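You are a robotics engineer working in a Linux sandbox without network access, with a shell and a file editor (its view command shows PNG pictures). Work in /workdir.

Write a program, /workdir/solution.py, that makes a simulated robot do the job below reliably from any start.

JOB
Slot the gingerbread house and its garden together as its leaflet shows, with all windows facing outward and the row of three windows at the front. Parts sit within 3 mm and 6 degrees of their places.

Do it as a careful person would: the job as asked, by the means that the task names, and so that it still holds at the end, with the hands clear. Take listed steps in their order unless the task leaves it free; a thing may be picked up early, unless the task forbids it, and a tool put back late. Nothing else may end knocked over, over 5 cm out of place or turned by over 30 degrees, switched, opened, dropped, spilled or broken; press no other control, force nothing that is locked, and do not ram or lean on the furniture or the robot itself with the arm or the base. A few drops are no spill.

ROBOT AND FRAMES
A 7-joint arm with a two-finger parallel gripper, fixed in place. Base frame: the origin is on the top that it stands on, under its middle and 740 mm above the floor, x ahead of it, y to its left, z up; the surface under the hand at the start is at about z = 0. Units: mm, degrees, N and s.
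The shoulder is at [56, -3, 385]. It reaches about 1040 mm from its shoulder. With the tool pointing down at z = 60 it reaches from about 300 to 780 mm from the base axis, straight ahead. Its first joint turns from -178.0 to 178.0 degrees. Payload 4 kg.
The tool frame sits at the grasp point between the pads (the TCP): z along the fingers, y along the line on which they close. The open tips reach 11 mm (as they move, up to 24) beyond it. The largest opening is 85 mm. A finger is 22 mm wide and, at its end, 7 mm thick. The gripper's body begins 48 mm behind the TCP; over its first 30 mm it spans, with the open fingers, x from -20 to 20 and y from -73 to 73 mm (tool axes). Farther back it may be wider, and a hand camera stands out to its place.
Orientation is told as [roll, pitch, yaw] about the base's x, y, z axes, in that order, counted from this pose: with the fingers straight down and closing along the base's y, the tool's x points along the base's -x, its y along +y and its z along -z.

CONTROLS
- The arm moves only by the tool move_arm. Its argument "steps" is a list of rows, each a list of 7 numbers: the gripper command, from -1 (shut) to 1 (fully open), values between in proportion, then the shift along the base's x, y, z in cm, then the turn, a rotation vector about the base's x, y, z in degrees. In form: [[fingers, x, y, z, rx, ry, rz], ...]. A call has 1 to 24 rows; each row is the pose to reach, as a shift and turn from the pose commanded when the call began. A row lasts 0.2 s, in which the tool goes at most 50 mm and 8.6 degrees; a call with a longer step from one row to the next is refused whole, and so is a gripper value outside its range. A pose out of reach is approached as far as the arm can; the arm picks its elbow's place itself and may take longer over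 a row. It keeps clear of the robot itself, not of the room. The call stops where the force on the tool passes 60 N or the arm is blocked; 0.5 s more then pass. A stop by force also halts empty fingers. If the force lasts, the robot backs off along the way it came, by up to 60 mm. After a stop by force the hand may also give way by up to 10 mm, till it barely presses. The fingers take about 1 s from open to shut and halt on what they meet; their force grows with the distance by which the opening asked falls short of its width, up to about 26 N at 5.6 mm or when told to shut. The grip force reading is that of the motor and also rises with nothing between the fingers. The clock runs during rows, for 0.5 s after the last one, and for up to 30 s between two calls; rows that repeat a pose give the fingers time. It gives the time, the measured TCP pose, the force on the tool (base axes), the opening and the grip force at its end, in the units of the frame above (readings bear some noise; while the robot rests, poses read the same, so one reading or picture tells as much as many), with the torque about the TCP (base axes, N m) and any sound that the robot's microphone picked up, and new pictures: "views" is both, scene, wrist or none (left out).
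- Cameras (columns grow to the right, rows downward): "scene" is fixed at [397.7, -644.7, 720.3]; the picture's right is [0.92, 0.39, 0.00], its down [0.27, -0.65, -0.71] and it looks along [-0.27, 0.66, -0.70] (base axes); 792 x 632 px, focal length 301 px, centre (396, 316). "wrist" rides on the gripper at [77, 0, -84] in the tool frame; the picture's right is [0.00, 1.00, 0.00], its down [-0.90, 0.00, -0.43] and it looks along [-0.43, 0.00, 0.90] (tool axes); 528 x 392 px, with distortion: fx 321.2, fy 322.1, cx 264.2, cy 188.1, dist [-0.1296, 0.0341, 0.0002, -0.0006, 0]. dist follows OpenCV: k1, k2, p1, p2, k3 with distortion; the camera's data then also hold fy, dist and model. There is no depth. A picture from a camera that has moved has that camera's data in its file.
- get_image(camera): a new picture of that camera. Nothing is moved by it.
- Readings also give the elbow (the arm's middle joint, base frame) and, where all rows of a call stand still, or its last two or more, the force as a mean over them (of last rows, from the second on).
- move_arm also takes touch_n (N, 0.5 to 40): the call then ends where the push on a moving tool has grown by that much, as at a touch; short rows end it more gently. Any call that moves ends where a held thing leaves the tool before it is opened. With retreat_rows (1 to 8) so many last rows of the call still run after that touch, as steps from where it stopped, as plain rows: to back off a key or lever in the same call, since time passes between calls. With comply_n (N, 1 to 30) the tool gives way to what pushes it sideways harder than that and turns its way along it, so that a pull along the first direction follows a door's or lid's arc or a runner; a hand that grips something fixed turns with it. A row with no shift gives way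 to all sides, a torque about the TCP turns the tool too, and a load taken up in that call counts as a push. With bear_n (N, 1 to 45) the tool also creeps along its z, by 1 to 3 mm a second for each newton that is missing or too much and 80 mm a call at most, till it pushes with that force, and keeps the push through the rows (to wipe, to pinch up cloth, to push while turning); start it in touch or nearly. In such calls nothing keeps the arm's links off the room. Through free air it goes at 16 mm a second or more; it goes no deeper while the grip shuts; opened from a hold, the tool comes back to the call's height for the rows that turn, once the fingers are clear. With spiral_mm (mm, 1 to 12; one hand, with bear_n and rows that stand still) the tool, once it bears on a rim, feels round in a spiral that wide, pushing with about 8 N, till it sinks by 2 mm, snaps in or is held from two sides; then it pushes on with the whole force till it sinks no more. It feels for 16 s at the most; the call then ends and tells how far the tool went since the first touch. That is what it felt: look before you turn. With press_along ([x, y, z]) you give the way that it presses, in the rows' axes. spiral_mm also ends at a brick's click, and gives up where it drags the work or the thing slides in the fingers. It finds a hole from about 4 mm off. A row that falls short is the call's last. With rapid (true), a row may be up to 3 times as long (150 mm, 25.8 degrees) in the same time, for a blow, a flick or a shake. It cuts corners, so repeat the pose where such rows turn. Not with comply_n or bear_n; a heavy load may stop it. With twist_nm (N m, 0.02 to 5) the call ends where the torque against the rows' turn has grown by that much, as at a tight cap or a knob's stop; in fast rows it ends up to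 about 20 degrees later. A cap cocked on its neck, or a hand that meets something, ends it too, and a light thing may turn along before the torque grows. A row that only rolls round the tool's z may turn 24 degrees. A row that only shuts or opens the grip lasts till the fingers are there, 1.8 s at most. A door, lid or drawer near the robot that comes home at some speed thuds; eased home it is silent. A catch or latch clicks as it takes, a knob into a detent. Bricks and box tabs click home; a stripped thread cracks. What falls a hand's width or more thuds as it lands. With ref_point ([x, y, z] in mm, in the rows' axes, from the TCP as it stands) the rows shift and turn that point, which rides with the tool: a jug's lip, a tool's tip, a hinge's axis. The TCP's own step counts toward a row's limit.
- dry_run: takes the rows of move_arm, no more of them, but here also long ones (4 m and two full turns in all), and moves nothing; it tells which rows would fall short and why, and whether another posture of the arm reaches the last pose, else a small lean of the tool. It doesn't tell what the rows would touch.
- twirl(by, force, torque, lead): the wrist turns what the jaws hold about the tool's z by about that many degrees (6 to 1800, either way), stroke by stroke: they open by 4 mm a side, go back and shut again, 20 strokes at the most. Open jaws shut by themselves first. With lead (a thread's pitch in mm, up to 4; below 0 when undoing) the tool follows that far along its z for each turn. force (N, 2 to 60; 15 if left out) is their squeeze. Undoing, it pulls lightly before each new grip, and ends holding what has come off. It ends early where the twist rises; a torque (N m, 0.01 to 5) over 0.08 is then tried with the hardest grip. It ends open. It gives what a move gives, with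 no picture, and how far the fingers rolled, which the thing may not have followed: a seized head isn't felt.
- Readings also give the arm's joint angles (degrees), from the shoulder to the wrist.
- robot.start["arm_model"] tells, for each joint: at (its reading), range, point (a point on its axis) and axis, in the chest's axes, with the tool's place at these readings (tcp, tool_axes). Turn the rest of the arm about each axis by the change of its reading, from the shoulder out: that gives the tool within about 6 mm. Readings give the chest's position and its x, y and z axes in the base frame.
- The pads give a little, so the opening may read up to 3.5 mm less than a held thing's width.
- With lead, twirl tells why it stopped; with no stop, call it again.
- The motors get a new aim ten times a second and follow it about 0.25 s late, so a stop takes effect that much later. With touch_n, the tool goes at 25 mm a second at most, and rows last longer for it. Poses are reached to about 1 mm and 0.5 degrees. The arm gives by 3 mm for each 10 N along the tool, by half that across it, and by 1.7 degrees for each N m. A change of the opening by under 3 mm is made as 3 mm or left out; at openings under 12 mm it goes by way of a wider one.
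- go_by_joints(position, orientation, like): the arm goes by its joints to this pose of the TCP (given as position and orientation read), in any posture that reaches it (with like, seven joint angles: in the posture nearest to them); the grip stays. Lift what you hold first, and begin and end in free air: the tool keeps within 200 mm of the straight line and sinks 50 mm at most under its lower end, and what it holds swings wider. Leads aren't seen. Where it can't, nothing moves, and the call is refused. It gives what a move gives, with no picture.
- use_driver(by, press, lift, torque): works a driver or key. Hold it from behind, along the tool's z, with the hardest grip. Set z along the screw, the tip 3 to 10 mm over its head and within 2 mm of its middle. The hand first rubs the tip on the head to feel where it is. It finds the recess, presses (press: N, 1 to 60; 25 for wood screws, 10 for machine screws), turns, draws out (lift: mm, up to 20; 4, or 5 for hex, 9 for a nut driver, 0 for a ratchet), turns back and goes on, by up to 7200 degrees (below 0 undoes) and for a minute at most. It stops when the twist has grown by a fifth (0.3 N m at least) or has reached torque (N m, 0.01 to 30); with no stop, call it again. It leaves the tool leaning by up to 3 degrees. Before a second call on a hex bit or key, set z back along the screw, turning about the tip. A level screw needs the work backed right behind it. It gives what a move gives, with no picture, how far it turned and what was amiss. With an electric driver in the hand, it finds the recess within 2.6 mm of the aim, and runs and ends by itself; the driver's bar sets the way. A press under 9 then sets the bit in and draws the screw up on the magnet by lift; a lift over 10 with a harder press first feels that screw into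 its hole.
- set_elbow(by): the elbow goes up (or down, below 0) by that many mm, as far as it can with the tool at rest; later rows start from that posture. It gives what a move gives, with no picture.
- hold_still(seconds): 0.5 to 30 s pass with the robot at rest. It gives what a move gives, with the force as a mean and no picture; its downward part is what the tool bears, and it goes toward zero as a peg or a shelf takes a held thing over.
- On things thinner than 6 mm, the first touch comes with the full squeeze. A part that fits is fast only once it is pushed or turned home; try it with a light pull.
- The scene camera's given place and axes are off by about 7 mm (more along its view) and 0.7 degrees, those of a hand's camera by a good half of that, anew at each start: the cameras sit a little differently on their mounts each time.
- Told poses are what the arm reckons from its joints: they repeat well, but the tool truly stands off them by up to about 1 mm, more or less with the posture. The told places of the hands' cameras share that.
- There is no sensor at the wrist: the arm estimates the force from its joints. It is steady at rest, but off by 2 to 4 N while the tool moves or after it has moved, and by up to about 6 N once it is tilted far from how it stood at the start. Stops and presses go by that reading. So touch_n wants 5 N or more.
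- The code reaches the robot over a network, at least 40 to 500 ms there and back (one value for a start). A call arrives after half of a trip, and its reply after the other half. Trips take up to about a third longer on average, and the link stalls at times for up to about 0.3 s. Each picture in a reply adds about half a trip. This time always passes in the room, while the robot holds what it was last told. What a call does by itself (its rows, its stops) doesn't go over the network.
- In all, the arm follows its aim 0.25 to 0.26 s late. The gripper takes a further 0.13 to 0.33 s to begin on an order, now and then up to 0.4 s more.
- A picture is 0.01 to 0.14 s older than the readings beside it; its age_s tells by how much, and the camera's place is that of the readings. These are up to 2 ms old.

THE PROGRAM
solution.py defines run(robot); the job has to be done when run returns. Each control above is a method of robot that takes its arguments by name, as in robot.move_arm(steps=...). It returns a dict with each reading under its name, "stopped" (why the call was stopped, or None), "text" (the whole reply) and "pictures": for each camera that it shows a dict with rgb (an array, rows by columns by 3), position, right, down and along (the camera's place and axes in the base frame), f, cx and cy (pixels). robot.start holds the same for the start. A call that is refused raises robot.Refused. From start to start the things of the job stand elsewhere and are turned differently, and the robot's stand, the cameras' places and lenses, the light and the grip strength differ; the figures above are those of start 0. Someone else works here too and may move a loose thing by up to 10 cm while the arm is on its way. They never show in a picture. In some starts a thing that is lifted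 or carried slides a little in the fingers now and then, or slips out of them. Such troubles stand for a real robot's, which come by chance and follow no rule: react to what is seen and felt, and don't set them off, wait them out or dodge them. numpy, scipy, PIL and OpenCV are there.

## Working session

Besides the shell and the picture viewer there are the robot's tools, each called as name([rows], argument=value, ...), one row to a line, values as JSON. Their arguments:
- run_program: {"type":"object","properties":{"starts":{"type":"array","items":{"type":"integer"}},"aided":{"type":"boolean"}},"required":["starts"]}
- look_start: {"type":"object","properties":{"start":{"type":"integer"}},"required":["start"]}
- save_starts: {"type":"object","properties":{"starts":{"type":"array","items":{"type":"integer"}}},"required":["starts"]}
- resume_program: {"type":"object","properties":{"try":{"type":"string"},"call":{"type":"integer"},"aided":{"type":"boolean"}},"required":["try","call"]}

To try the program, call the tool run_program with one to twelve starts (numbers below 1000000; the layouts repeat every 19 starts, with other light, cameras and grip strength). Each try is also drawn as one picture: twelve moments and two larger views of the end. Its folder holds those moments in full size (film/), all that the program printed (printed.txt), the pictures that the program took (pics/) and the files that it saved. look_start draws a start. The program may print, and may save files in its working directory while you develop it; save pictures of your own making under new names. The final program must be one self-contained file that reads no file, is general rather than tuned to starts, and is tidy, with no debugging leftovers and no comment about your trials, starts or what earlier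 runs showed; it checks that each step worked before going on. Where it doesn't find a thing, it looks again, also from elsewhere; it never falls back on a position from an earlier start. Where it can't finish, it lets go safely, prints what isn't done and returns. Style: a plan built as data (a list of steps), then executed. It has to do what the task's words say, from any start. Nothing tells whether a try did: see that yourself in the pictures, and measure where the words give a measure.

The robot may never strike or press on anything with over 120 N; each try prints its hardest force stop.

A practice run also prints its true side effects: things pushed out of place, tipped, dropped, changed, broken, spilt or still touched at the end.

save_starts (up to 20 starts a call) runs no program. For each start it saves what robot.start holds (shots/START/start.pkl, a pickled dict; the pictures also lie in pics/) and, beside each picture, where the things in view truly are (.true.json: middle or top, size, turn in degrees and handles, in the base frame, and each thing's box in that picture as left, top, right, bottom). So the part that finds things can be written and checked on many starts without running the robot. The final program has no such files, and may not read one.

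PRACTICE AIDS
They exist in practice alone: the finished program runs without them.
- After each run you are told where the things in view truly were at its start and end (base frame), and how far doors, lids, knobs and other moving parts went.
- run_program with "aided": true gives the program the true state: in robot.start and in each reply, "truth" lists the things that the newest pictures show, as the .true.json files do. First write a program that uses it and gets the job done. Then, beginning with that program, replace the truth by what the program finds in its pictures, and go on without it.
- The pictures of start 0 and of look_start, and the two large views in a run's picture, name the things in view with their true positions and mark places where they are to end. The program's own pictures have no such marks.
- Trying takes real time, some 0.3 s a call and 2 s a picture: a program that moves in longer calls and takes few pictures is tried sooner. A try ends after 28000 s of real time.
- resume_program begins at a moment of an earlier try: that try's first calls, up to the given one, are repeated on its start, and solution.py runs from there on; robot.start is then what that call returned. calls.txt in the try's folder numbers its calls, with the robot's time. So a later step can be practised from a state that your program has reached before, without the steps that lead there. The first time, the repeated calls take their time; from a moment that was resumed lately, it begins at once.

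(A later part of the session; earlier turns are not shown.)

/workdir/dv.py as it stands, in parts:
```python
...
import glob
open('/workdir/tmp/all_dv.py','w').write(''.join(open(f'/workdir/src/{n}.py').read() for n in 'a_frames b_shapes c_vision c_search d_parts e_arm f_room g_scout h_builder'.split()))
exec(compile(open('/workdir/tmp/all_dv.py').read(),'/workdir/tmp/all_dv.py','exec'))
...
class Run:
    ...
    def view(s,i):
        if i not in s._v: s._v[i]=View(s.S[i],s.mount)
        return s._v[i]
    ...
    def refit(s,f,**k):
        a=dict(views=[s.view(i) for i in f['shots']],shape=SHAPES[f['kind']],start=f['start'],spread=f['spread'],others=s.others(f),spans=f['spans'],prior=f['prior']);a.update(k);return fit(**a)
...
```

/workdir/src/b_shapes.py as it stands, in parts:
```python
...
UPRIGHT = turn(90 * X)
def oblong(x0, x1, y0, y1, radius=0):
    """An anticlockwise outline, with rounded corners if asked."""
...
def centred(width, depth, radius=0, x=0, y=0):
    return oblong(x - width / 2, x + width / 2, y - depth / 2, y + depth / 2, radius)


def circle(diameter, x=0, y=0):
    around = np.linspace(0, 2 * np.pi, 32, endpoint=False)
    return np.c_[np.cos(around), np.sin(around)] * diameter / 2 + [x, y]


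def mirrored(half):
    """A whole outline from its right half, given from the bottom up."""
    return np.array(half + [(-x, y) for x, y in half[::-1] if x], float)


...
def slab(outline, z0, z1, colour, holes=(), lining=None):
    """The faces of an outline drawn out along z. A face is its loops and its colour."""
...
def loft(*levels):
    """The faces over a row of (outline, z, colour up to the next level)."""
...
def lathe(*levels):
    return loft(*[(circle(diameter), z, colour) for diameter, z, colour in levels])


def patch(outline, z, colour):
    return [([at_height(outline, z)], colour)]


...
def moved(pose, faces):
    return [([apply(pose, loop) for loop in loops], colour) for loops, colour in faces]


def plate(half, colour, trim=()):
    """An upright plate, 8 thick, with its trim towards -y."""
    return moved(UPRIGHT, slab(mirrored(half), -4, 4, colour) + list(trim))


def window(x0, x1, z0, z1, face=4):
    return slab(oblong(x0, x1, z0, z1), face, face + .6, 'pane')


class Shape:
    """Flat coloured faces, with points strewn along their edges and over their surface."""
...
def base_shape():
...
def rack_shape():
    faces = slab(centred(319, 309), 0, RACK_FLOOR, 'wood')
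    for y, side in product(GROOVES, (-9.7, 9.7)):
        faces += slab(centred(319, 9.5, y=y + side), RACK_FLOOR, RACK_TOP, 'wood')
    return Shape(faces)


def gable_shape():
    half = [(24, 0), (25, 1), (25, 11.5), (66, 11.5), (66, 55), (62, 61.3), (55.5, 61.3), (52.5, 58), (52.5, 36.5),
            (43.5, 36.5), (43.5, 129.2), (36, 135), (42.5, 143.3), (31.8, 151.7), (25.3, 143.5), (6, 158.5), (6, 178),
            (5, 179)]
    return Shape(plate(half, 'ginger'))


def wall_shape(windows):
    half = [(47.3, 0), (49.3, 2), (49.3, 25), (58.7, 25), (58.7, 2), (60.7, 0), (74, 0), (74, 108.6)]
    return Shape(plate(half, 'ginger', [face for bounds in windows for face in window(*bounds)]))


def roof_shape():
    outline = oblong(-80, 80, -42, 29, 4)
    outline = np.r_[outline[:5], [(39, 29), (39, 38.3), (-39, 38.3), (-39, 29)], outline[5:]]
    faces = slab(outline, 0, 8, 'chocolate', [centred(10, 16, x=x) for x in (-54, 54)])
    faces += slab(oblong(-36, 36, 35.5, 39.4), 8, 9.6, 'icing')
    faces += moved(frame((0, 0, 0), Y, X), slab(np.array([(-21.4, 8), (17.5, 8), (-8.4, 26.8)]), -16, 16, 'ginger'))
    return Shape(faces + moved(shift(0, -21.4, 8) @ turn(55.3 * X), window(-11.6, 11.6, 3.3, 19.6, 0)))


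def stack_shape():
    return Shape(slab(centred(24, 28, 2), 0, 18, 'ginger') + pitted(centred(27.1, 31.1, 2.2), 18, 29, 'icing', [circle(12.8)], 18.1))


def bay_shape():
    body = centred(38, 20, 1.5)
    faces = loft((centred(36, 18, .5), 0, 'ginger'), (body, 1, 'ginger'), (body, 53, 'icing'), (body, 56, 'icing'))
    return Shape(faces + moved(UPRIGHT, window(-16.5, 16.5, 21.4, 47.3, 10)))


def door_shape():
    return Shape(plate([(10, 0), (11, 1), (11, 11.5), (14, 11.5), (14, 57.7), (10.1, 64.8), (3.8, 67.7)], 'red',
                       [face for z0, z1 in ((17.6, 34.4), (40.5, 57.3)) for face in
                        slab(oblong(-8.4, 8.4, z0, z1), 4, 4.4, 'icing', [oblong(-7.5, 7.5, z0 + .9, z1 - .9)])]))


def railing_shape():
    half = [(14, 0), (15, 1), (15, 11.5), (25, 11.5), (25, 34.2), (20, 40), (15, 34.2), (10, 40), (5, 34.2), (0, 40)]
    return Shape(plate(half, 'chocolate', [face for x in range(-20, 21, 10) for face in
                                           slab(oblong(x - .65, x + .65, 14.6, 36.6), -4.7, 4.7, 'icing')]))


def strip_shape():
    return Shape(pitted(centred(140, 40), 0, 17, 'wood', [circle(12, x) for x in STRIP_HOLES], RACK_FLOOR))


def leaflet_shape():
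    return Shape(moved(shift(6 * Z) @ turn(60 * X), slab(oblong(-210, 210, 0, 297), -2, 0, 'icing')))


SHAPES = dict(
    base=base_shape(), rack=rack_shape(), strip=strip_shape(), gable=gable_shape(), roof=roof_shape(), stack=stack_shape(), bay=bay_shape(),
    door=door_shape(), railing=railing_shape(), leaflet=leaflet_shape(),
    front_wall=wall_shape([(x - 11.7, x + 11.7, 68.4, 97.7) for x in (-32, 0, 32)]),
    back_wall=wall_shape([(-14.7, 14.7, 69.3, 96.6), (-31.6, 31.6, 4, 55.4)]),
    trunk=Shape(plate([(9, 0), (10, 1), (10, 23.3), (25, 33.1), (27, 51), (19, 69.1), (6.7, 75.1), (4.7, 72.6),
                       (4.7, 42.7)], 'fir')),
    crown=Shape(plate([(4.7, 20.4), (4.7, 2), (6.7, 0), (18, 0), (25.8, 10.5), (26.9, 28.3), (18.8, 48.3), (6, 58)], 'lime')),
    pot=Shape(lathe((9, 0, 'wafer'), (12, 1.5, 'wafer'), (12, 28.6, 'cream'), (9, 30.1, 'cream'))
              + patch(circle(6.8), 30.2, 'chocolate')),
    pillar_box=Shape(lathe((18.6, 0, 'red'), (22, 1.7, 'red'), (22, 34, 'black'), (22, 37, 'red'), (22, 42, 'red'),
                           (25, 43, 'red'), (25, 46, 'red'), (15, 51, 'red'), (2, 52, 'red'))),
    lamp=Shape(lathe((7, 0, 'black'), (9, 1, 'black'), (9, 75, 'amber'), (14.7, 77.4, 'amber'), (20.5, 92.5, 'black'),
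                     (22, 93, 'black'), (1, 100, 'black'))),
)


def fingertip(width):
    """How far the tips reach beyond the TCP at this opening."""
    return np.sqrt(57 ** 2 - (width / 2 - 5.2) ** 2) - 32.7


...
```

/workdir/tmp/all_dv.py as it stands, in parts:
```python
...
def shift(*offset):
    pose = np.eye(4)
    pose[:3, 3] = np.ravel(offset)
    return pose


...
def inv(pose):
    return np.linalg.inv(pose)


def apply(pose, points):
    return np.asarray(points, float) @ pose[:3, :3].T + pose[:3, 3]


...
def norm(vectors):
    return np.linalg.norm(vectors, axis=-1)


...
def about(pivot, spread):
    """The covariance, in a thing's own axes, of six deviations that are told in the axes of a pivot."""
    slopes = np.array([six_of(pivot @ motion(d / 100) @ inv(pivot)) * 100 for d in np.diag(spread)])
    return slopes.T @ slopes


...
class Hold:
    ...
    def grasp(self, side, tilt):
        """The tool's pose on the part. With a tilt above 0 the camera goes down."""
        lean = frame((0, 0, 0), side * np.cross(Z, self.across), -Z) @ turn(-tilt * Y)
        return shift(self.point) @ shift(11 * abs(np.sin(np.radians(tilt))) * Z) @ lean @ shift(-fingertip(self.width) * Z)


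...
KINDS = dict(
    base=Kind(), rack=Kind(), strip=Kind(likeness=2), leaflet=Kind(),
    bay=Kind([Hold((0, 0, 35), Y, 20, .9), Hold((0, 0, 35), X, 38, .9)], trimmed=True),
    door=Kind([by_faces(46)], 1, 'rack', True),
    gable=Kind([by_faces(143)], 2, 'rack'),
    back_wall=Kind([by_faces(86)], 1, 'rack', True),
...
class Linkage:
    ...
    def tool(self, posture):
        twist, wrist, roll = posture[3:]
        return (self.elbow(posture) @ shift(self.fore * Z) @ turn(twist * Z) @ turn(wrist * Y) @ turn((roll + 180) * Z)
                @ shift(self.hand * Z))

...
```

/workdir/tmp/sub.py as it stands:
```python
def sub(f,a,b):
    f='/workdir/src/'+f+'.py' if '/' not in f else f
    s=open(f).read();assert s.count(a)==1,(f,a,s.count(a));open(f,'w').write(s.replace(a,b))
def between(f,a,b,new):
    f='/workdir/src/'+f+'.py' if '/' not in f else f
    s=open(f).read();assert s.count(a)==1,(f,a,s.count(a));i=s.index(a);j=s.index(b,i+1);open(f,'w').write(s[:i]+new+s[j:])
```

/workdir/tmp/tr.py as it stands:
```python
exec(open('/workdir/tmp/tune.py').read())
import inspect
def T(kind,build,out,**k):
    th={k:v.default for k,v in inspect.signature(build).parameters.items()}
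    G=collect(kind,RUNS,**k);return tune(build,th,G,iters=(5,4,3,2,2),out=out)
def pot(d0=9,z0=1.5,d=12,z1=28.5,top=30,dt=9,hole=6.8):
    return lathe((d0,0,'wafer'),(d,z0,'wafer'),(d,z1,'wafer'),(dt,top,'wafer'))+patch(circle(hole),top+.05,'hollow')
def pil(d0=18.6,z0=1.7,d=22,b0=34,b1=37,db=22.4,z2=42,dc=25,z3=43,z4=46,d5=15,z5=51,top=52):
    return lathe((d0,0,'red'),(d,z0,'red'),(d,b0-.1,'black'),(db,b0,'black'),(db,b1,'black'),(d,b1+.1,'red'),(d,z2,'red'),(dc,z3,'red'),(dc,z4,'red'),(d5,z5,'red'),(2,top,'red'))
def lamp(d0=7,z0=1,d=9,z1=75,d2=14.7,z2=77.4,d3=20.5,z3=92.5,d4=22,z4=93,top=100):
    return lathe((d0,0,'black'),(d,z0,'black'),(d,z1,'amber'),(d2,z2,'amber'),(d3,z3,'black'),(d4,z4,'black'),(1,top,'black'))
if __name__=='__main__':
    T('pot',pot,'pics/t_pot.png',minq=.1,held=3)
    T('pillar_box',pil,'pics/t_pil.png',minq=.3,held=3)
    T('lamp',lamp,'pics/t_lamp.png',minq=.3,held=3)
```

View /workdir/pics/v1.png

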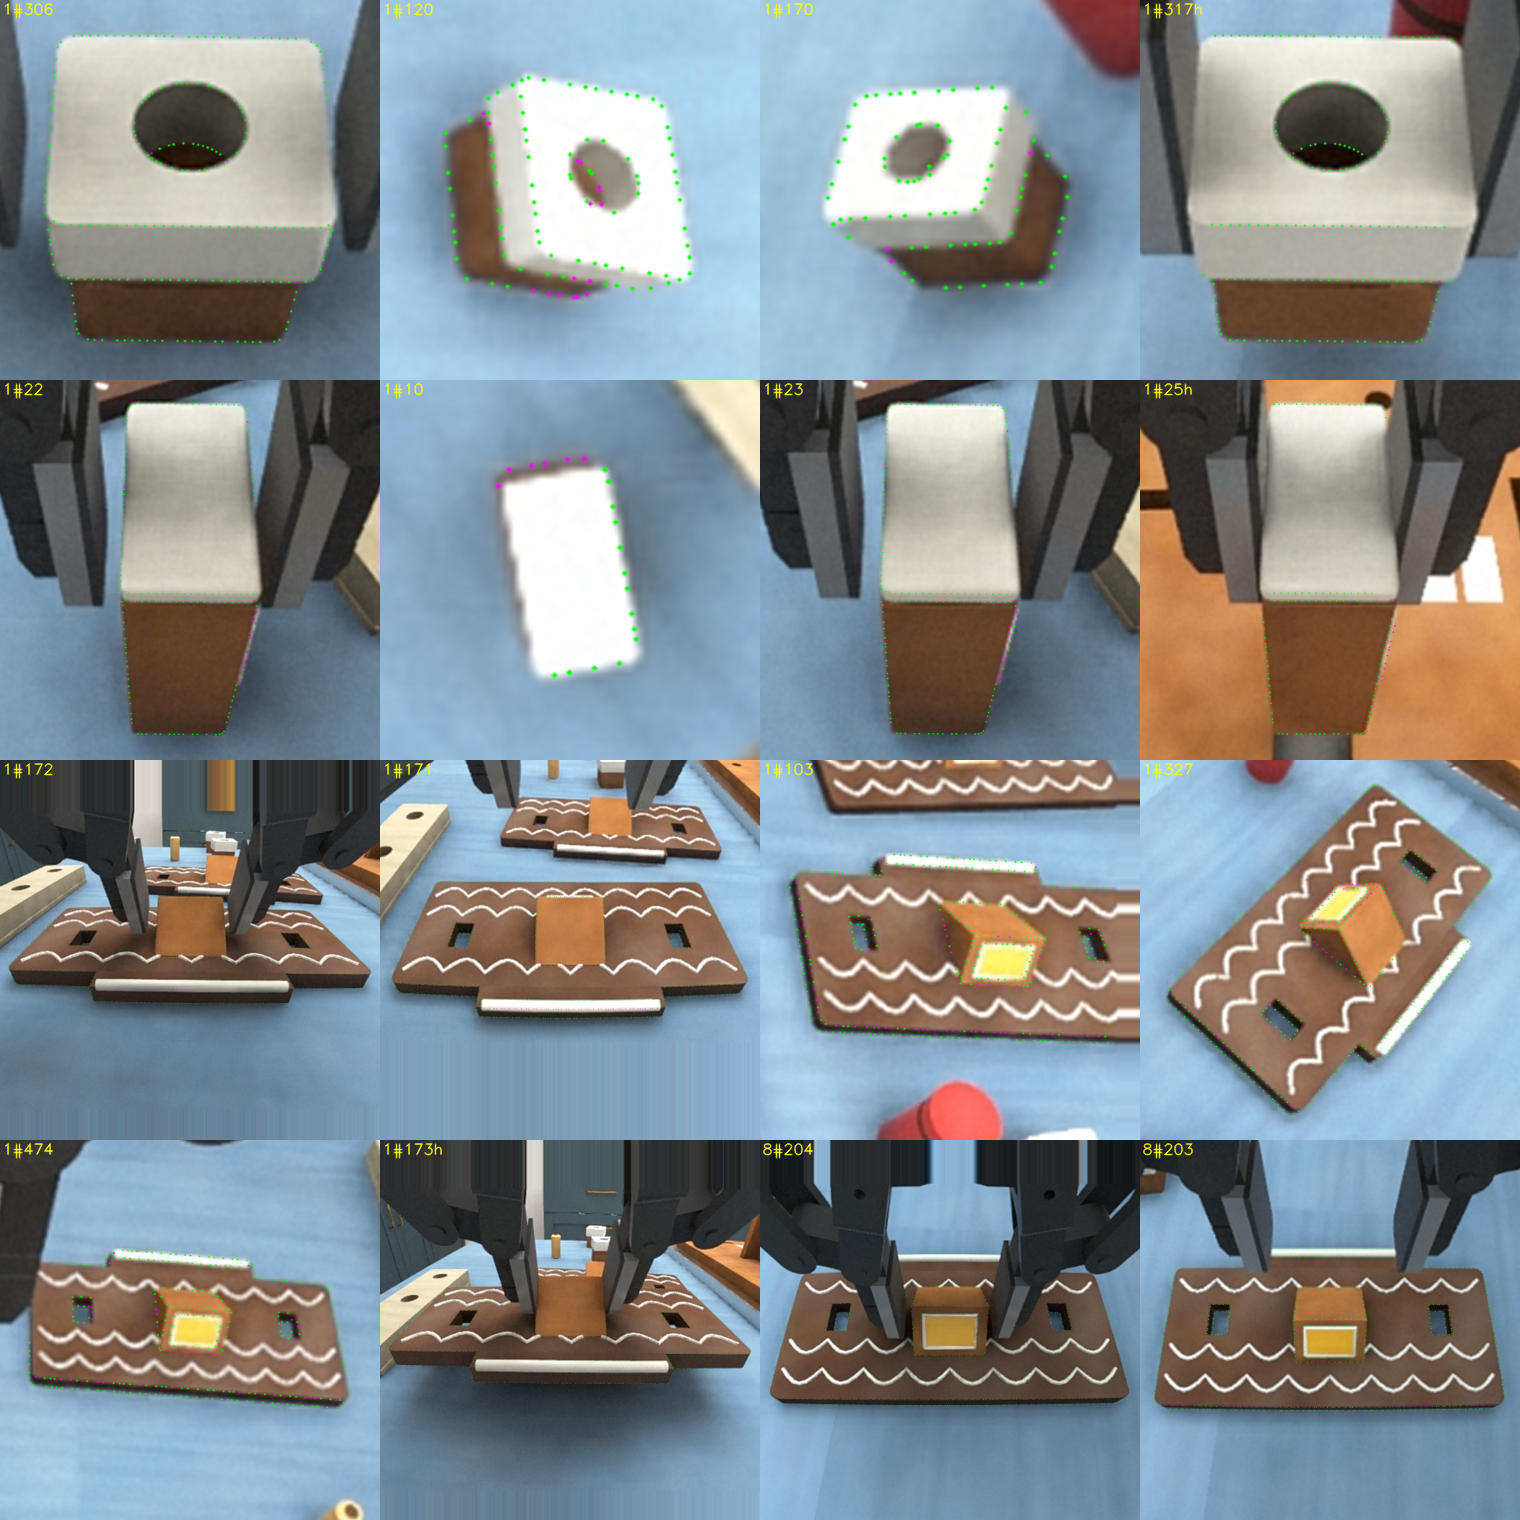

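```bash
cd /workdir && cat > tmp/tr3.py <<'E'
exec(open('/workdir/tmp/tr.py').read().split('def pot')[0])
def pl(half,col,t,trim=()): return moved(UPRIGHT,slab(mirrored(half),-t,t,col)+list(trim))
def win(x0,x1,z0,z1,t,p): return slab(oblong(x0,x1,z0,z1),t,t+p,'pane')
def wall(t,a,b,c,cz,sz,W,H): return [(a-c,0),(a,cz),(a,sz),(b,sz),(b,cz),(b+c,0),(W,0),(W,H)]
def front_wall(t=4,a=49.3,b=58.7,c=2,cz=2,sz=25,W=74,H=108.6,p=.8,x=32,w=11.7,z0=68.4,z1=97.7,sw=46,s0=62.5,s1=64.5,sp=1):
    return pl(wall(t,a,b,c,cz,sz,W,H),'ginger',t,[f for k in(-1,0,1) for f in win(k*x-w,k*x+w,z0,z1,t,p)]+slab(oblong(-sw,sw,s0,s1),t,t+sp,'icing'))
def back_wall(t=4,a=49.3,b=58.7,c=2,cz=2,sz=25,W=74,H=108.6,p=.8,w=14.7,z0=69.3,z1=96.6,w2=31.6,y0=4,y1=55.4):
    return pl(wall(t,a,b,c,cz,sz,W,H),'ginger',t,win(-w,w,z0,z1,t,p)+win(-w2,w2,y0,y1,t,p))
def door(t=4,c=1,a=11,sh=11.5,W=14,z1=57.7,x2=10.1,z2=64.8,x3=3.8,z3=67.7,p=.5,w=8.4,a0=17.6,a1=34.4,b0=40.5,b1=57.3):
    return pl([(a-c,0),(a,c),(a,sh),(W,sh),(W,z1),(x2,z2),(x3,z3)],'red',t,[f for z0,z1 in((a0,a1),(b0,b1)) for f in slab(oblong(-w,w,z0,z1),t,t+p,'icing',[oblong(-w+.9,w-.9,z0+.9,z1-.9)])])
def railing(t=4,c=1,a=15,sh=11.5,W=25,v=33,v0=33,pk=38,bw=.65,b0=14.6,b1=35,p=.7):
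    return pl([(a-c,0),(a,c),(a,sh),(W,sh),(W,v0),(20,pk),(15,v),(10,pk),(5,v),(0,pk)],'chocolate',t,[f for x in range(-20,21,10) for f in slab(oblong(x-bw,x+bw,b0,b1),-t-p,t+p,'icing')])
def trunk(t=4,c=1,a=10,z1=23.3,x2=25,z2=33.1,x3=27,z3=51,x4=19,z4=69.1,x5=6.7,z5=75.1,s=4.7,z6=72.6,z7=42.7):
    return pl([(a-c,0),(a,c),(a,z1),(x2,z2),(x3,z3),(x4,z4),(x5,z5),(s,z6),(s,z7)],'fir',t)
def crown(t=4,s=4.7,z0=20.4,cz=2,c=2,x1=18,x2=25.8,z2=10.5,x3=26.9,z3=28.3,x4=18.8,z4=48.3,x5=6,z5=58):
    return pl([(s,z0),(s,cz),(s+c,0),(x1,0),(x2,z2),(x3,z3),(x4,z4),(x5,z5)],'lime',t)
import sys
for k in sys.argv[1:]: T(k,globals()[k],f'pics/t_{k}.png',minq=.35,held=2)
E
(OMP_NUM_THREADS=1 python tmp/tr3.py front_wall door trunk > tmp/o1.txt 2>&1 &  OMP_NUM_THREADS=1 python tmp/tr3.py back_wall railing crown > tmp/o2.txt 2>&1; wait); cat tmp/o1.txt tmp/o2.txt
python - <<'E'
import cv2,numpy as np
a=[cv2.imread(f'/workdir/pics/t_{k}.png') for k in('front_wall','back_wall','door','railing','trunk','crown')]
cv2.imwrite('/workdir/pics/v1.png',np.vstack([x[:380] for x in a]))
E
```

```text
front_wall 8 groups 20 views
t=3.86(0.01) a=49.27(0.13) b=59.25(0.14) c=-0.82(0.25) cz=2.90(1.43) sz=24.30(0.36) W=73.70(0.07) H=108.85(0.22) p=1.39(0.07) x=31.99(0.05) w=11.78(0.04) z0=69.38(0.29) z1=98.41(0.24) sw=46.23(0.16) s0=62.92(0.40) s1=64.25(0.30) sp=1.66(0.17)
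med res 0.188 silh 0.13 z [4.98 5.08 5.01 5.18] cam [0.09 0.07 0.12 0.03 0.03 0.02]
door 12 groups 33 views
t=3.99(0.02) c=0.48(0.94) a=10.47(0.47) sh=8.18(0.29) W=13.87(0.05) z1=57.30(0.30) x2=9.98(0.03) z2=64.71(0.19) x3=3.86(0.32) z3=67.72(0.21) p=0.97(0.03) w=8.47(0.06) a0=17.55(0.26) a1=37.69(0.25) b0=40.77(0.24) b1=57.18(0.22)
med res 0.237 silh -0.23 z [5.33 5.13 5.11 4.95] cam [0.07 0.07 0.13 0.03 0.03 0.02]
trunk 12 groups 40 views
t=3.92(0.01) c=2.39(0.25) a=10.49(0.03) z1=24.63(0.22) x2=24.75(0.05) z2=34.01(0.21) x3=26.85(0.04) z3=52.14(0.21) x4=18.75(0.02) z4=69.83(0.18) x5=6.52(0.02) z5=75.66(0.18) s=4.67(0.03) z6=72.81(0.18) z7=42.82(0.20)
med res 0.219 silh 0.06 z [ 5.29 12.02  5.37 11.87  5.08 11.63] cam [0.11 0.1  0.2  0.03 0.04 0.02]
back_wall 12 groups 32 views
t=3.79(0.01) a=49.36(0.10) b=59.18(0.10) c=4.19(1.08) cz=2.49(0.65) sz=24.46(0.30) W=73.65(0.05) H=108.45(0.19) p=0.77(0.09) w=14.80(0.06) z0=67.92(0.30) z1=96.65(0.24) w2=31.98(0.07) y0=5.58(0.65) y1=55.03(0.27)
med res 0.221 silh 0.2 z [5.08 5.39 5.37 4.91 4.99 4.91 5.15 4.91] cam [0.15 0.09 0.16 0.04 0.07 0.04]
railing 13 groups 40 views
t=3.98(0.01) c=1.00(1.50) a=8.82(0.38) sh=11.73(0.18) W=24.81(0.02) v=34.45(0.15) v0=33.39(0.15) pk=39.28(0.15) bw=0.80(0.01) b0=13.35(0.19) b1=35.77(0.15) p=0.92(0.01)
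med res 0.303 silh 0.04 z [5.01 5.16 4.86 4.99 4.8 ] cam [0.1  0.13 0.1  0.05 0.02 0.03]
crown 10 groups 29 views
t=3.87(0.02) s=6.01(0.32) z0=9.61(0.35) cz=1.38(1.35) c=1.98(1.50) x1=17.73(0.22) x2=25.42(0.12) z2=10.62(0.32) x3=26.69(0.07) z3=28.26(0.34) x4=18.75(0.15) z4=48.20(0.26) x5=6.05(0.03) z5=58.09(0.18)
med res 0.189 silh 0.18 z [5.06 5.04 4.83 5.02] cam [0.09 0.1  0.11 0.02 0.04 0.03]
```

View /workdir/pics/v1.png

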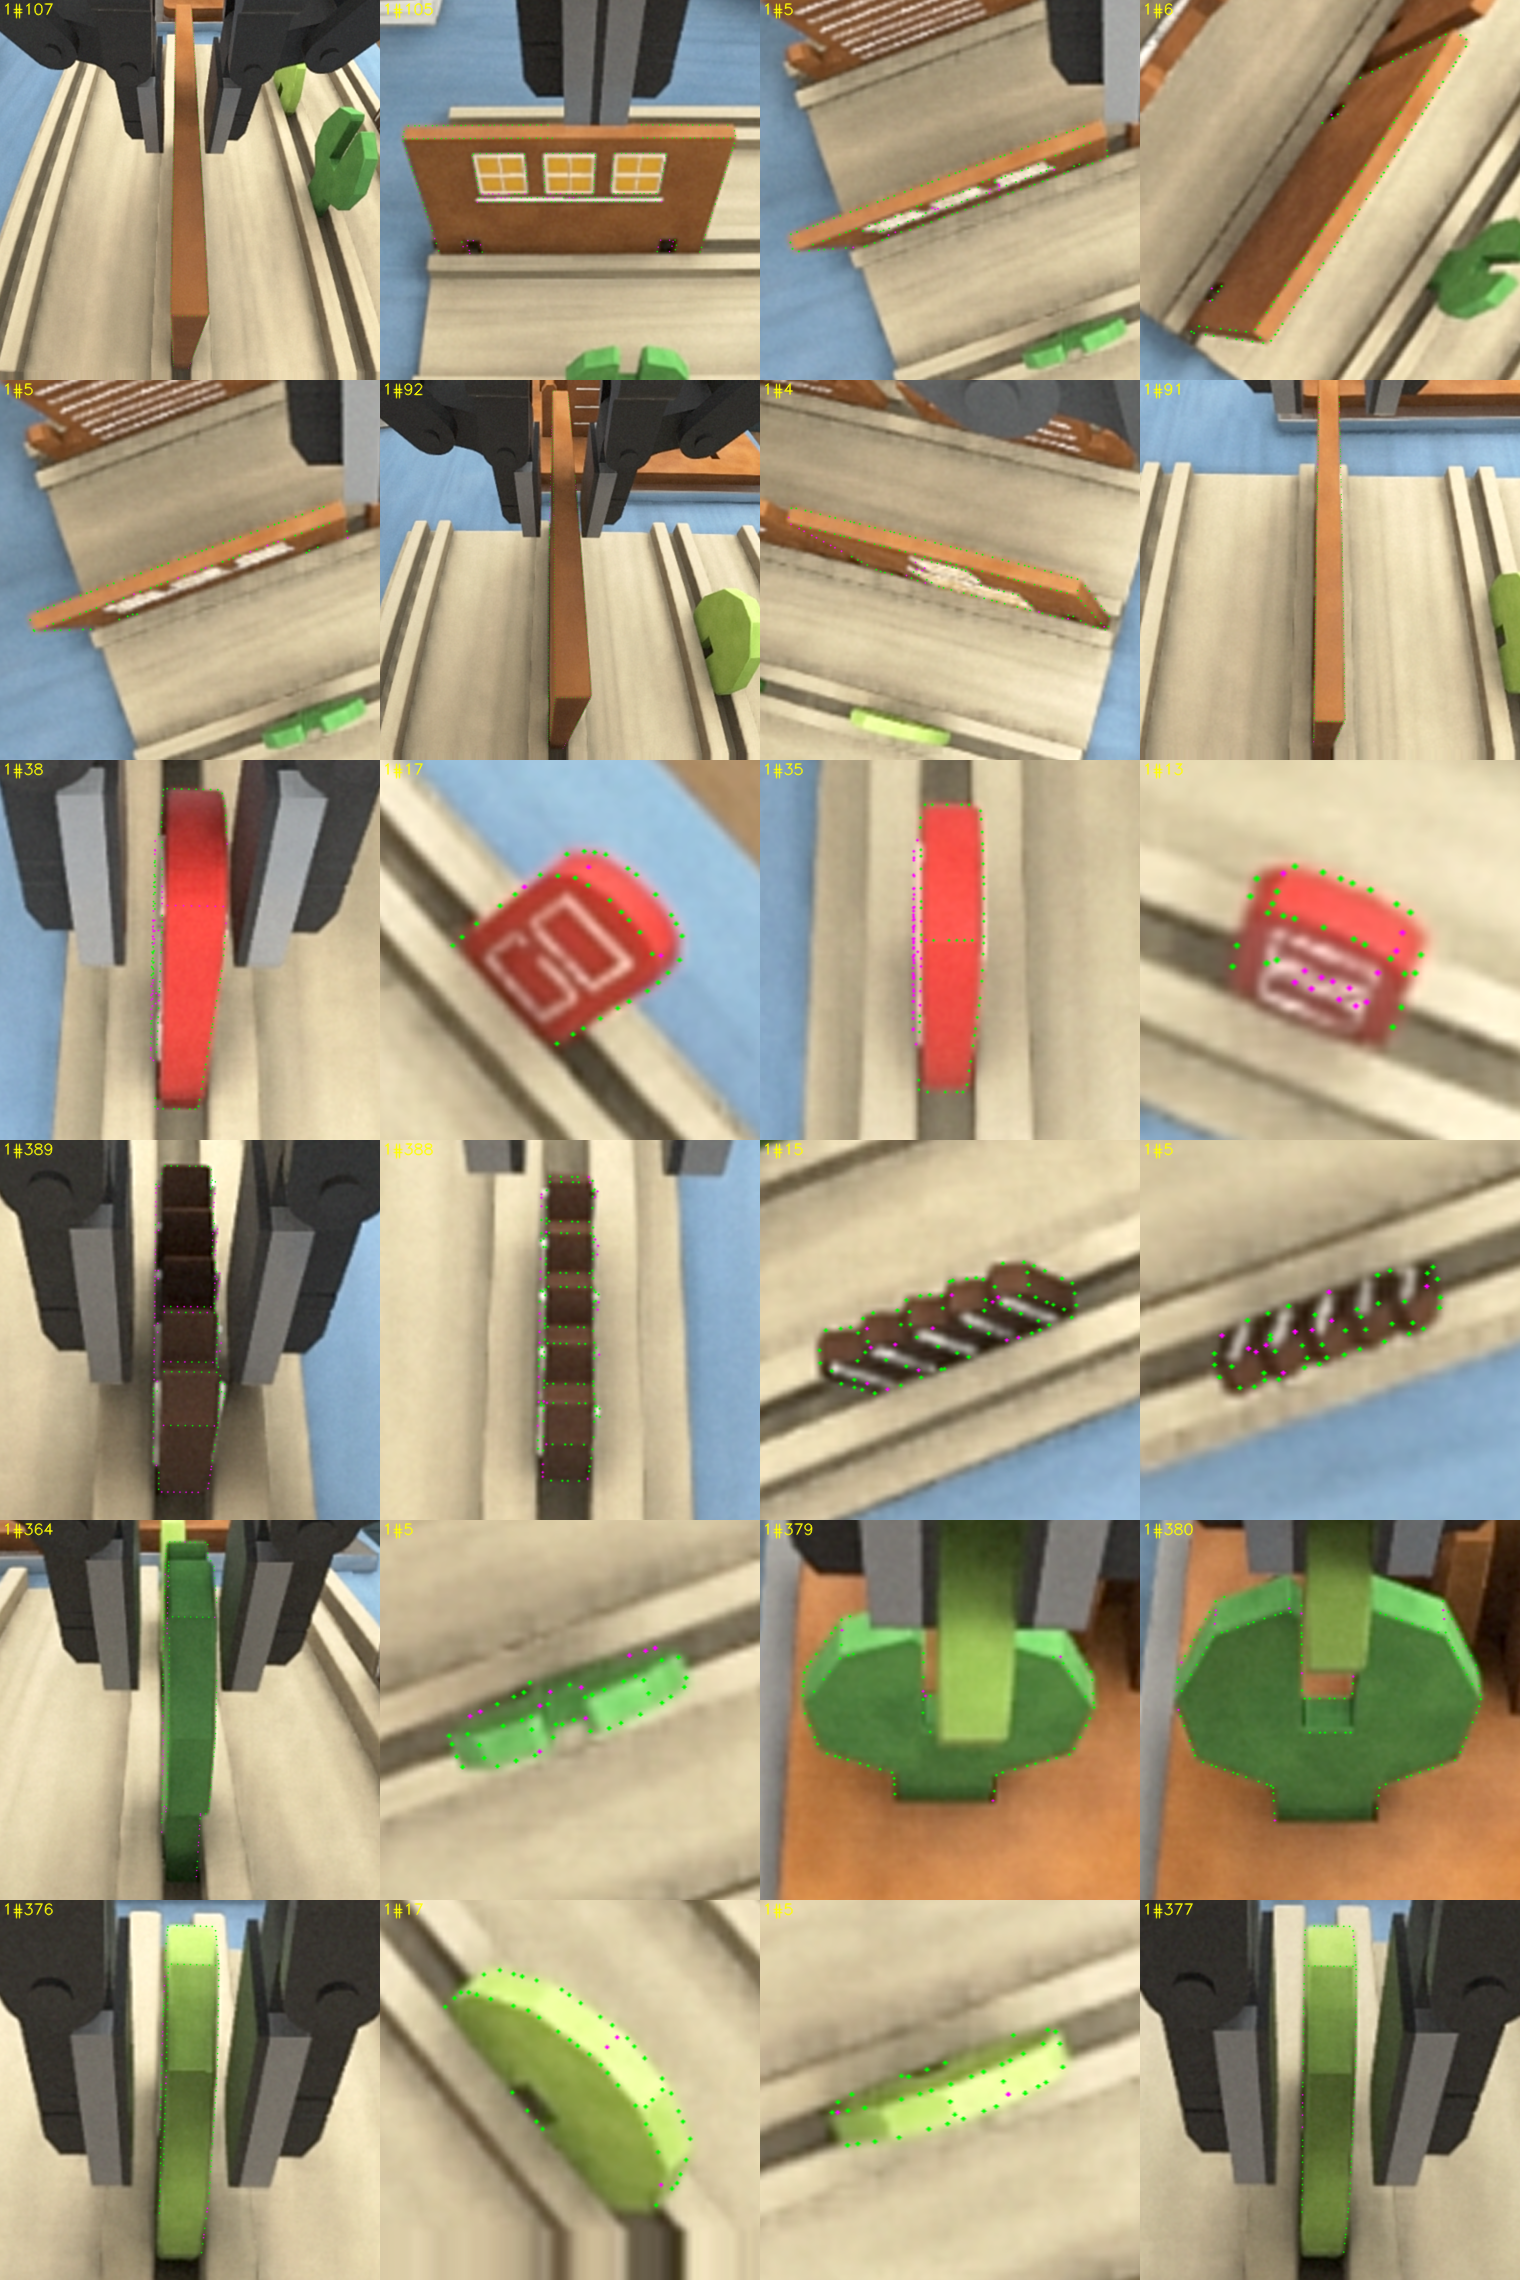

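```bash
cd /workdir && for r in 1 8 2 5; do echo == $r; grep -h "calib" runs/018_start$r/dev.txt; grep -E "choose|firm" runs/018_start$r/dev.txt | awk '/choose/{n=$3" "$4} /firm/{$1="";print n,$0}' | cut -c1-90 | head -22; done
```

```text
== 1
[66|19|123] calib [ 4.14  1.38  8.23  0.04 -0.1  -0.62] [ 453.12 -159.23   49.19] 13
bay window  firm [ 0.16 0.36 0.98 -0.35 -0.11 0.59]
door 0.8  firm [ 0.54 -0.07 0.35 0.48 -0.64 -0.06]
left gable  firm [ 1.26 1.23 -0.54 0.42 -0.27 -0.27]
right gable  firm [ 0.04 0.88 -0.12 0.17 0.05 -0.14]
right gable  firm [-0.07 -0.51 0.43 -0.43 0.03 0.23]
back wall  firm [ 0.04 0.37 0.07 -0.21 0.1 -0.02]
front wall  firm [ 0.12 0.22 0.29 -0.27 -0.12 -0.15]
back roof  firm [ 0.48 -1.17 -0.93 -0.36 0.02 -0.1 ]
left stack  firm [-0.03 -0.52 0.16 -0.06 -0.11 0.12]
right stack  firm [-0. -0.48 -0.31 0.02 0.1 -0.03]
trunk 2.3  firm [-0.2 -0.16 0.07 -0.89 -0.22 -0.06]
crown 3.8  firm [-1.4 0.46 0.79 -0.33 1.58 0.38]
left railing  firm [-1.24 -0.44 -0.68 0.13 0.61 0.15]
right railing  firm [-1.87 -0.26 -0.57 0.22 -1.07 -0.16]
pillar box  firm [ 0.19 -0.54 0.18 0.02 -0.31 -0.05]
pillar box  firm [-0.08 -0.34 -0.32 0.24 -0.05 -0.04]
lamp post  firm [-0.76 -0.15 -0.27 0.08 0.24 -0.03]
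== 8
[66|19|143] calib [ 2.08  5.04 -1.03  0.02  0.09  0.13] [322.25 290.6   81.64] 11
bay window  firm [-0.07 -0.14 -0.41 0.16 -0.06 -0.21]
door 0.7  firm [-0.11 -0.46 0.03 -0.37 0.07 0.07]
left gable  firm [ 2.21 0.21 -0.02 0.04 -0.66 0.24]
right gable  firm [ 0.46 1.98 -0.06 0.79 -0.24 -0. ]
right gable  firm [ 0.01 0.79 -0.26 0.17 0.06 0.53]
back wall  firm [-0.17 -0.68 0.6 -0.39 0.17 -0.12]
front wall  firm [-0.53 0.93 -0.48 0.54 0.27 0.03]
back roof  firm [ 0.04 0.72 -1.5 0.44 -0.01 -0.09]
front roof  firm [-0.01 0.7 -1.41 0.52 -0.04 0.02]
left stack  firm [ 0.13 0.18 -0.4 0.05 -0.27 0.02]
right stack  firm [ 0.11 -0.05 1.18 -0.21 -0.1 0.08]
pillar box  firm [ 0.34 -0.42 1.07 -0.32 -0.2 -0.07]
== 2
[68|19|130] calib [-2.37  3.19  1.24 -0.19 -0.03  0.48] [ 408.82 -155.66   40.39] 11
bay window  firm [-0.18 0.11 -0. 0.2 0.36 -0.73]
door 0.8  firm [ 0.07 0.23 0.04 0.22 -0.07 0.07]
left gable  firm [-1.5 -1.17 1.1 -0.53 0.57 0.15]
left gable  firm [-0.86 -0.35 -0.01 -0.5 0.33 -0.05]
left gable  firm [-0.81 1.46 -0.4 0.27 0.46 0.15]
right gable  firm [-0.28 0.72 -0.2 -0.01 0.27 0.18]
right stack  firm [-0.11 0.02 -0.26 -0.48 0.02 -0.18]
trunk 0.7  firm [-0.54 -0.83 -0.38 -0.61 -0.14 0.23]
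crown 3.7  firm [-0.82 0.34 -0.15 0.73 0.39 -0.33]
pillar box  firm [-0.23 -0.13 -0.04 -0.2 0.11 -0.07]
== 5
[65|19|143] calib [-1.61  2.73 -6.89  0.14  0.51 -0.28] [124.12 419.43 135.04] 11
bay window  firm [ 0.15 0.04 0.4 -0.19 0. -0.71]
door 0.7  firm [ 0.31 -0.08 -0.16 -0.02 -0.31 -0.06]
left gable  firm [-0.69 -0.14 -0.26 -0.08 0.26 0.14]
right gable  firm [ 2.43 0.52 -0.12 0.23 -0.66 0.08]
left stack  firm [ 0.02 0.04 -0.45 0.04 0.02 -0.1 ]
trunk 1.1  firm [ 0.5 0.02 -0.68 0.07 0.1 -0.04]
crown 3.7  firm [-0.41 0.42 0.19 0.78 0.18 -0.15]
left railing  firm [-1.39 0.16 -0.55 0.45 0.95 0.03]
right railing  firm [-1.54 0.2 -0.5 0.34 -1.11 -0.16]
pillar box  firm [-0.61 -0.09 -0.8 0.77 0.15 -0.02]
pillar box  firm [-1.5 -0.1 -1.28 0.65 1.37 -0.01]
pillar box  firm [-1.05 -0.06 -1.15 0.21 0.59 -0.09]
lamp post  firm [-1.18 1.48 -0.85 1.32 1.02 0. ]
```

```bash
cd /workdir && python - <<'E'
exec(open('tmp/sub.py').read())
between('b_shapes','def gable_shape','def roof_shape','''def gable_shape():
    half = [(23, 0), (25, 2), (25, 11.5), (66, 11.5), (66, 55.3), (62, 61.3), (56, 61.3), (53, 57.3), (53, 36), (44, 36),
            (44, 129.5), (36.4, 135.4), (42, 142.6), (42.1, 146.1), (34.3, 152.1), (31, 151.1), (25.4, 143.8), (6, 158.8),
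            (6, 177.5), (4.5, 179)]
    return Shape(plate(half, 'ginger', [face for z in range(25, 122, 16) for face in bead(-36, 36, z - .8, z + .8)]))


def wall_shape(trim):
    return Shape(plate([(47.3, 0), (49.3, 2), (49.3, 24.6), (58.9, 24.6), (58.9, 2), (60.9, 0), (73.9, 0), (73.9, 108.7)],
                       'ginger', trim))


''')
sub('b_shapes','''    return slab(oblong(x0, x1, z0, z1), face, face + .6, 'pane')
''','''    return slab(oblong(x0, x1, z0, z1), face, face + .8, 'pane')


def bead(x0, x1, z0, z1):
    """A line of icing on both faces of a plate."""
    return slab(oblong(x0, x1, z0, z1), -4.8, 4.8, 'icing')
''')
between('b_shapes','def railing_shape','def strip_shape','''def railing_shape():
    half = [(14, 0), (15, 1), (15, 11.5), (24.9, 11.5), (24.9, 33.5), (20, 39.2), (15, 34.3), (10, 39.2), (5, 34.3), (0, 39.2)]
    return Shape(plate(half, 'chocolate', [face for x in range(-20, 21, 10) for face in bead(x - .8, x + .8, 13.4, 35.8)]))


''')
between('b_shapes','SHAPES = dict(','def fingertip','''SHAPES = dict(
    base=base_shape(), rack=rack_shape(), strip=strip_shape(), leaflet=leaflet_shape(), gable=gable_shape(),
    roof=roof_shape(), stack=stack_shape(), bay=bay_shape(), door=door_shape(), railing=railing_shape(),
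    front_wall=wall_shape([face for x in (-32, 0, 32) for face in window(x - 11.8, x + 11.8, 69, 98.2)]
                          + slab(oblong(-46, 46, 62.8, 64.4), 4, 5.2, 'icing')),
    back_wall=wall_shape(window(-14.8, 14.8, 68.3, 96.7) + window(-31.8, 31.8, 4.6, 55.2)),
    trunk=Shape(plate([(9, 0), (10.3, 1.3), (10.3, 24.5), (24.8, 34), (26.9, 52.1), (18.8, 69.8), (6.6, 75.7), (4.7, 72.8),
                       (4.7, 42.8)], 'fir')),
    crown=Shape(plate([(4.7, 20.4), (4.7, 2), (6.7, 0), (17.8, 0), (25.6, 10.6), (26.8, 28.3), (18.8, 48.2), (6, 58)], 'lime')),
    pot=Shape(lathe((9, 0, 'wafer'), (12, 1.5, 'wafer'), (12, 28.7, 'cream'), (9, 30.2, 'cream'))
              + patch(circle(6.6), 30.3, 'chocolate')),
    pillar_box=Shape(lathe((19.4, 0, 'red'), (21.5, 1, 'red'), (21.5, 33.5, 'hollow'), (21.5, 37, 'red'), (21.5, 45.3, 'red'),
                           (24.9, 45.6, 'red'), (20, 48.6, 'red'), (13, 50.8, 'red'), (2, 52, 'red'))),
    lamp=Shape(lathe((7, 0, 'black'), (8.8, 1, 'black'), (8.8, 78.7, 'amber'), (16.9, 78.9, 'amber'), (21.9, 93.2, 'black'),
                     (1, 100, 'black'))),
)


''')
sub('b_shapes',"slab(oblong(-8.4, 8.4, z0, z1), 4, 4.4,","slab(oblong(-8.4, 8.4, z0, z1), 4, 4.8,")
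sub('b_shapes',"(14, 57.7), (10.1, 64.8)","(14, 57.4), (10, 64.7)")
sub('b_shapes',"centred(27.1, 31.1, 2.2)","centred(27.2, 31.2, 2.3)")
sub('b_shapes',"loft((centred(36, 18, .5), 0, 'ginger'), (body, 1, 'ginger'), (body, 53, 'icing'), (body, 56, 'icing'))","loft((centred(35, 17, .5), 0, 'ginger'), (body, 1.5, 'ginger'), (body, 53.5, 'icing'), (body, 55.8, 'icing'))")
sub('b_shapes',"window(-16.5, 16.5, 21.4, 47.3, 10)","window(-16.5, 16.5, 21.1, 47, 10)")
E
cat > tmp/rs.py <<'E'
exec(open('/workdir/dv.py').read())
from collections import defaultdict
for name in sys.argv[1:]:
    R=Run(name);seq=[];cur=None
    for f in R.fits:
        if f['by']=='settle' and len(f['shots'])==1 and KINDS[f['kind']].holds:
            v=R.view(f['shots'][0]);d=norm(v.camera[:3,3]-apply(f['pose'],SHAPES[f['kind']].middle))
            if d<230: seq.append((f['kind'],'t',f,R.refit(f,spread=(8,8,.5,.4,.2,8))))
        if f['by']=='fit_held' and f['spans']==(5,2):
            g=R.refit(f);seq.append((f['kind'],'F',f,g));v=R.view(f['shots'][0]);grasp=inv(g.pose)@v.tool
        elif f['by']=='fit_held' and f['spans']==(2,2):
            v=R.view(f['shots'][0]);p=v.tool@inv(grasp)
            seq.append((f['kind'],'h',f,R.refit(f,start=p,prior=p,spread=about(grasp@shift(14*Z),(.15,.4,.15,.4,.15,.4)),spans=(3,2))))
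        if len(R._v)>10: R._v={}
    last=None;print('\n==',name,end='')
    for kind,t,f,g in seq:
        if kind!=last or (t=='t' and lt=='h'): print(f"\n{kind[:7]:8s}#{f['shots'][0]}",end=' ')
        last,lt=kind,t;print(f"{t if t!='h' else ''}{g.quality*100:.0f}",end=' ')
E
(OMP_NUM_THREADS=1 python tmp/rs.py 018_start1 018_start2 > tmp/o1.txt 2>&1 &  OMP_NUM_THREADS=1 python tmp/rs.py 018_start8 018_start5 > tmp/o2.txt 2>&1; wait); cat tmp/o1.txt tmp/o2.txt
```

```text
== 018_start1
bay     #21 t90 t84 t91 F79 80 79 81 80 80 83 83 82 76 
door    #35 t41 t53 t58 t56 F64 62 41 54 44 36 
gable   #47 t73 t87 t82 F92 91 39 45 43 44 46 44 47 48 41 48 
gable   #63 t49 t66 F64 64 58 34 36 34 33 39 
gable   #75 t52 t40 t35 F20 22 29 25 25 25 23 23 23 24 25 29 
back_wa #91 t95 t79 F89 91 93 95 90 93 89 76 
back_wa #102 t4 t29 
front_w #106 t73 t92 t95 F92 92 86 89 94 95 94 95 96 81 83 
roof    #171 t89 t77 F71 71 71 73 72 72 70 72 72 71 71 72 
stack   #305 t91 t89 F86 86 89 90 90 93 90 
stack   #315 t91 t90 F90 90 79 85 83 84 86 82 89 81 
pot     #328 t91 t87 t87 t85 F76 76 
pot     #335 t91 t86 t87 F78 80 
pot     #341 t91 t92 F87 87 
pot     #346 t88 t87 t81 F79 79 
pot     #352 t89 t88 t88 F80 81 
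pot     #358 t91 t91 t88 t88 
trunk   #363 t90 t76 F78 83 83 84 84 82 86 88 86 
crown   #375 t93 t78 t95 F68 68 71 53 57 57 44 64 74 
railing #388 t79 t41 t43 t33 F54 54 69 63 68 61 67 60 53 43 
railing #403 t74 t41 t47 F63 66 59 49 68 71 61 74 68 
pillar_ #416 t97 t92 F91 91 97 93 92 96 93 91 92 
pillar_ #428 t97 t86 t91 F93 91 92 89 93 92 
pillar_ #438 t8 
lamp    #440 t93 t78 t76 t79 F74 73 81 73 78 77 78 12 
== 018_start2
bay     #23 t90 t72 F71 72 77 85 89 85 64 58 82 87 
door    #36 t93 t91 t76 t85 F96 96 100 100 100 99 94 89 99 
gable   #51 t80 t65 F74 74 63 68 71 74 72 71 73 72 73 76 
gable   #67 t42 t34 t57 F55 52 54 55 60 54 57 58 
gable   #80 t26 t33 t52 F39 30 69 27 26 27 26 26 27 27 26 
gable   #96 t56 t62 F27 25 27 31 30 30 30 19 18 
stack   #108 t92 t94 F92 92 92 92 91 91 
pot     #117 t85 t81 t84 F78 78 
pot     #123 t88 t86 t88 t87 
trunk   #129 t95 t88 t81 F92 92 86 84 93 89 92 85 89 87 
crown   #143 t96 t91 t92 F90 93 79 76 75 68 75 73 87 
railing #156 t78 t29 t60 t29 t72 t35 t70 t28 t62 t34 t70 t27 
pillar_ #174 t95 t87 F87 87 0 
== 018_start8
bay     #23 t98 t94 F90 90 87 84 79 80 
door    #76 t72 t63 F65 67 60 55 55 55 56 51 50 
gable   #88 t84 t70 t78 F67 53 71 48 52 30 
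gable   #99 t72 t78 F78 70 53 38 41 40 42 68 64 
gable   #112 t32 t32 F25 23 21 16 18 18 16 15 17 21 18 19 
back_wa #127 t94 t92 F98 95 78 82 84 89 89 89 88 81 88 84 73 
front_w #143 t84 t96 F92 92 89 88 53 79 63 67 80 79 75 69 79 
roof    #203 t87 t83 F83 83 86 83 79 82 83 80 79 79 77 
roof    #217 t87 t87 F86 86 73 64 60 67 62 70 70 
stack   #229 t91 t0 t89 t92 F89 89 87 89 87 89 89 90 89 91 
stack   #247 t92 t92 t92 F92 92 85 91 89 92 89 92 93 90 
pot     #261 t88 t84 t86 t93 t81 t86 t88 t84 t86 t82 t88 t89 t87 F78 78 
pot     #281 t86 t87 
pillar_ #284 t92 t78 t82 t84 F85 86 80 83 81 85 87 80 82 
lamp    #298 t91 t82 t81 t83 t91 t84 t93 t84 
== 018_start5
bay     #22 t90 t79 F73 72 82 83 82 89 86 84 84 85 58 52 88 84 88 83 56 53 
door    #43 t93 t95 F90 90 95 98 99 97 97 96 93 88 86 94 
gable   #59 t81 t74 t82 F86 86 78 87 88 84 86 86 88 87 85 82 
gable   #75 t71 t75 F67 62 70 58 61 56 60 56 63 67 55 54 52 51 52 49 51 50 49 48 48 48 53 47 
stack   #149 t72 t92 F90 91 87 86 83 75 82 81 
pot     #160 t93 t94 F85 85 
pot     #165 t90 t85 F87 87 
pot     #170 t88 t85 
trunk   #173 t97 t78 F92 92 85 90 90 91 87 88 92 
crown   #185 t93 t89 t95 t86 F89 90 86 87 93 60 
railing #196 t96 t29 t31 F63 67 64 63 72 71 72 68 73 
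railing #209 t74 t27 t69 t33 t73 t34 t36 F60 60 64 59 68 65 67 71 69 74 62 70 62 
pillar_ #232 t91 t93 t92 t92 F49 59 64 
pillar_ #240 t78 t58 t64 t62 F49 59 68 
pillar_ #248 t77 t63 t62 t61 F57 65 69 
lamp    #256 t89 t86 t87 F13 13 12 12 12 12 11 38 
```

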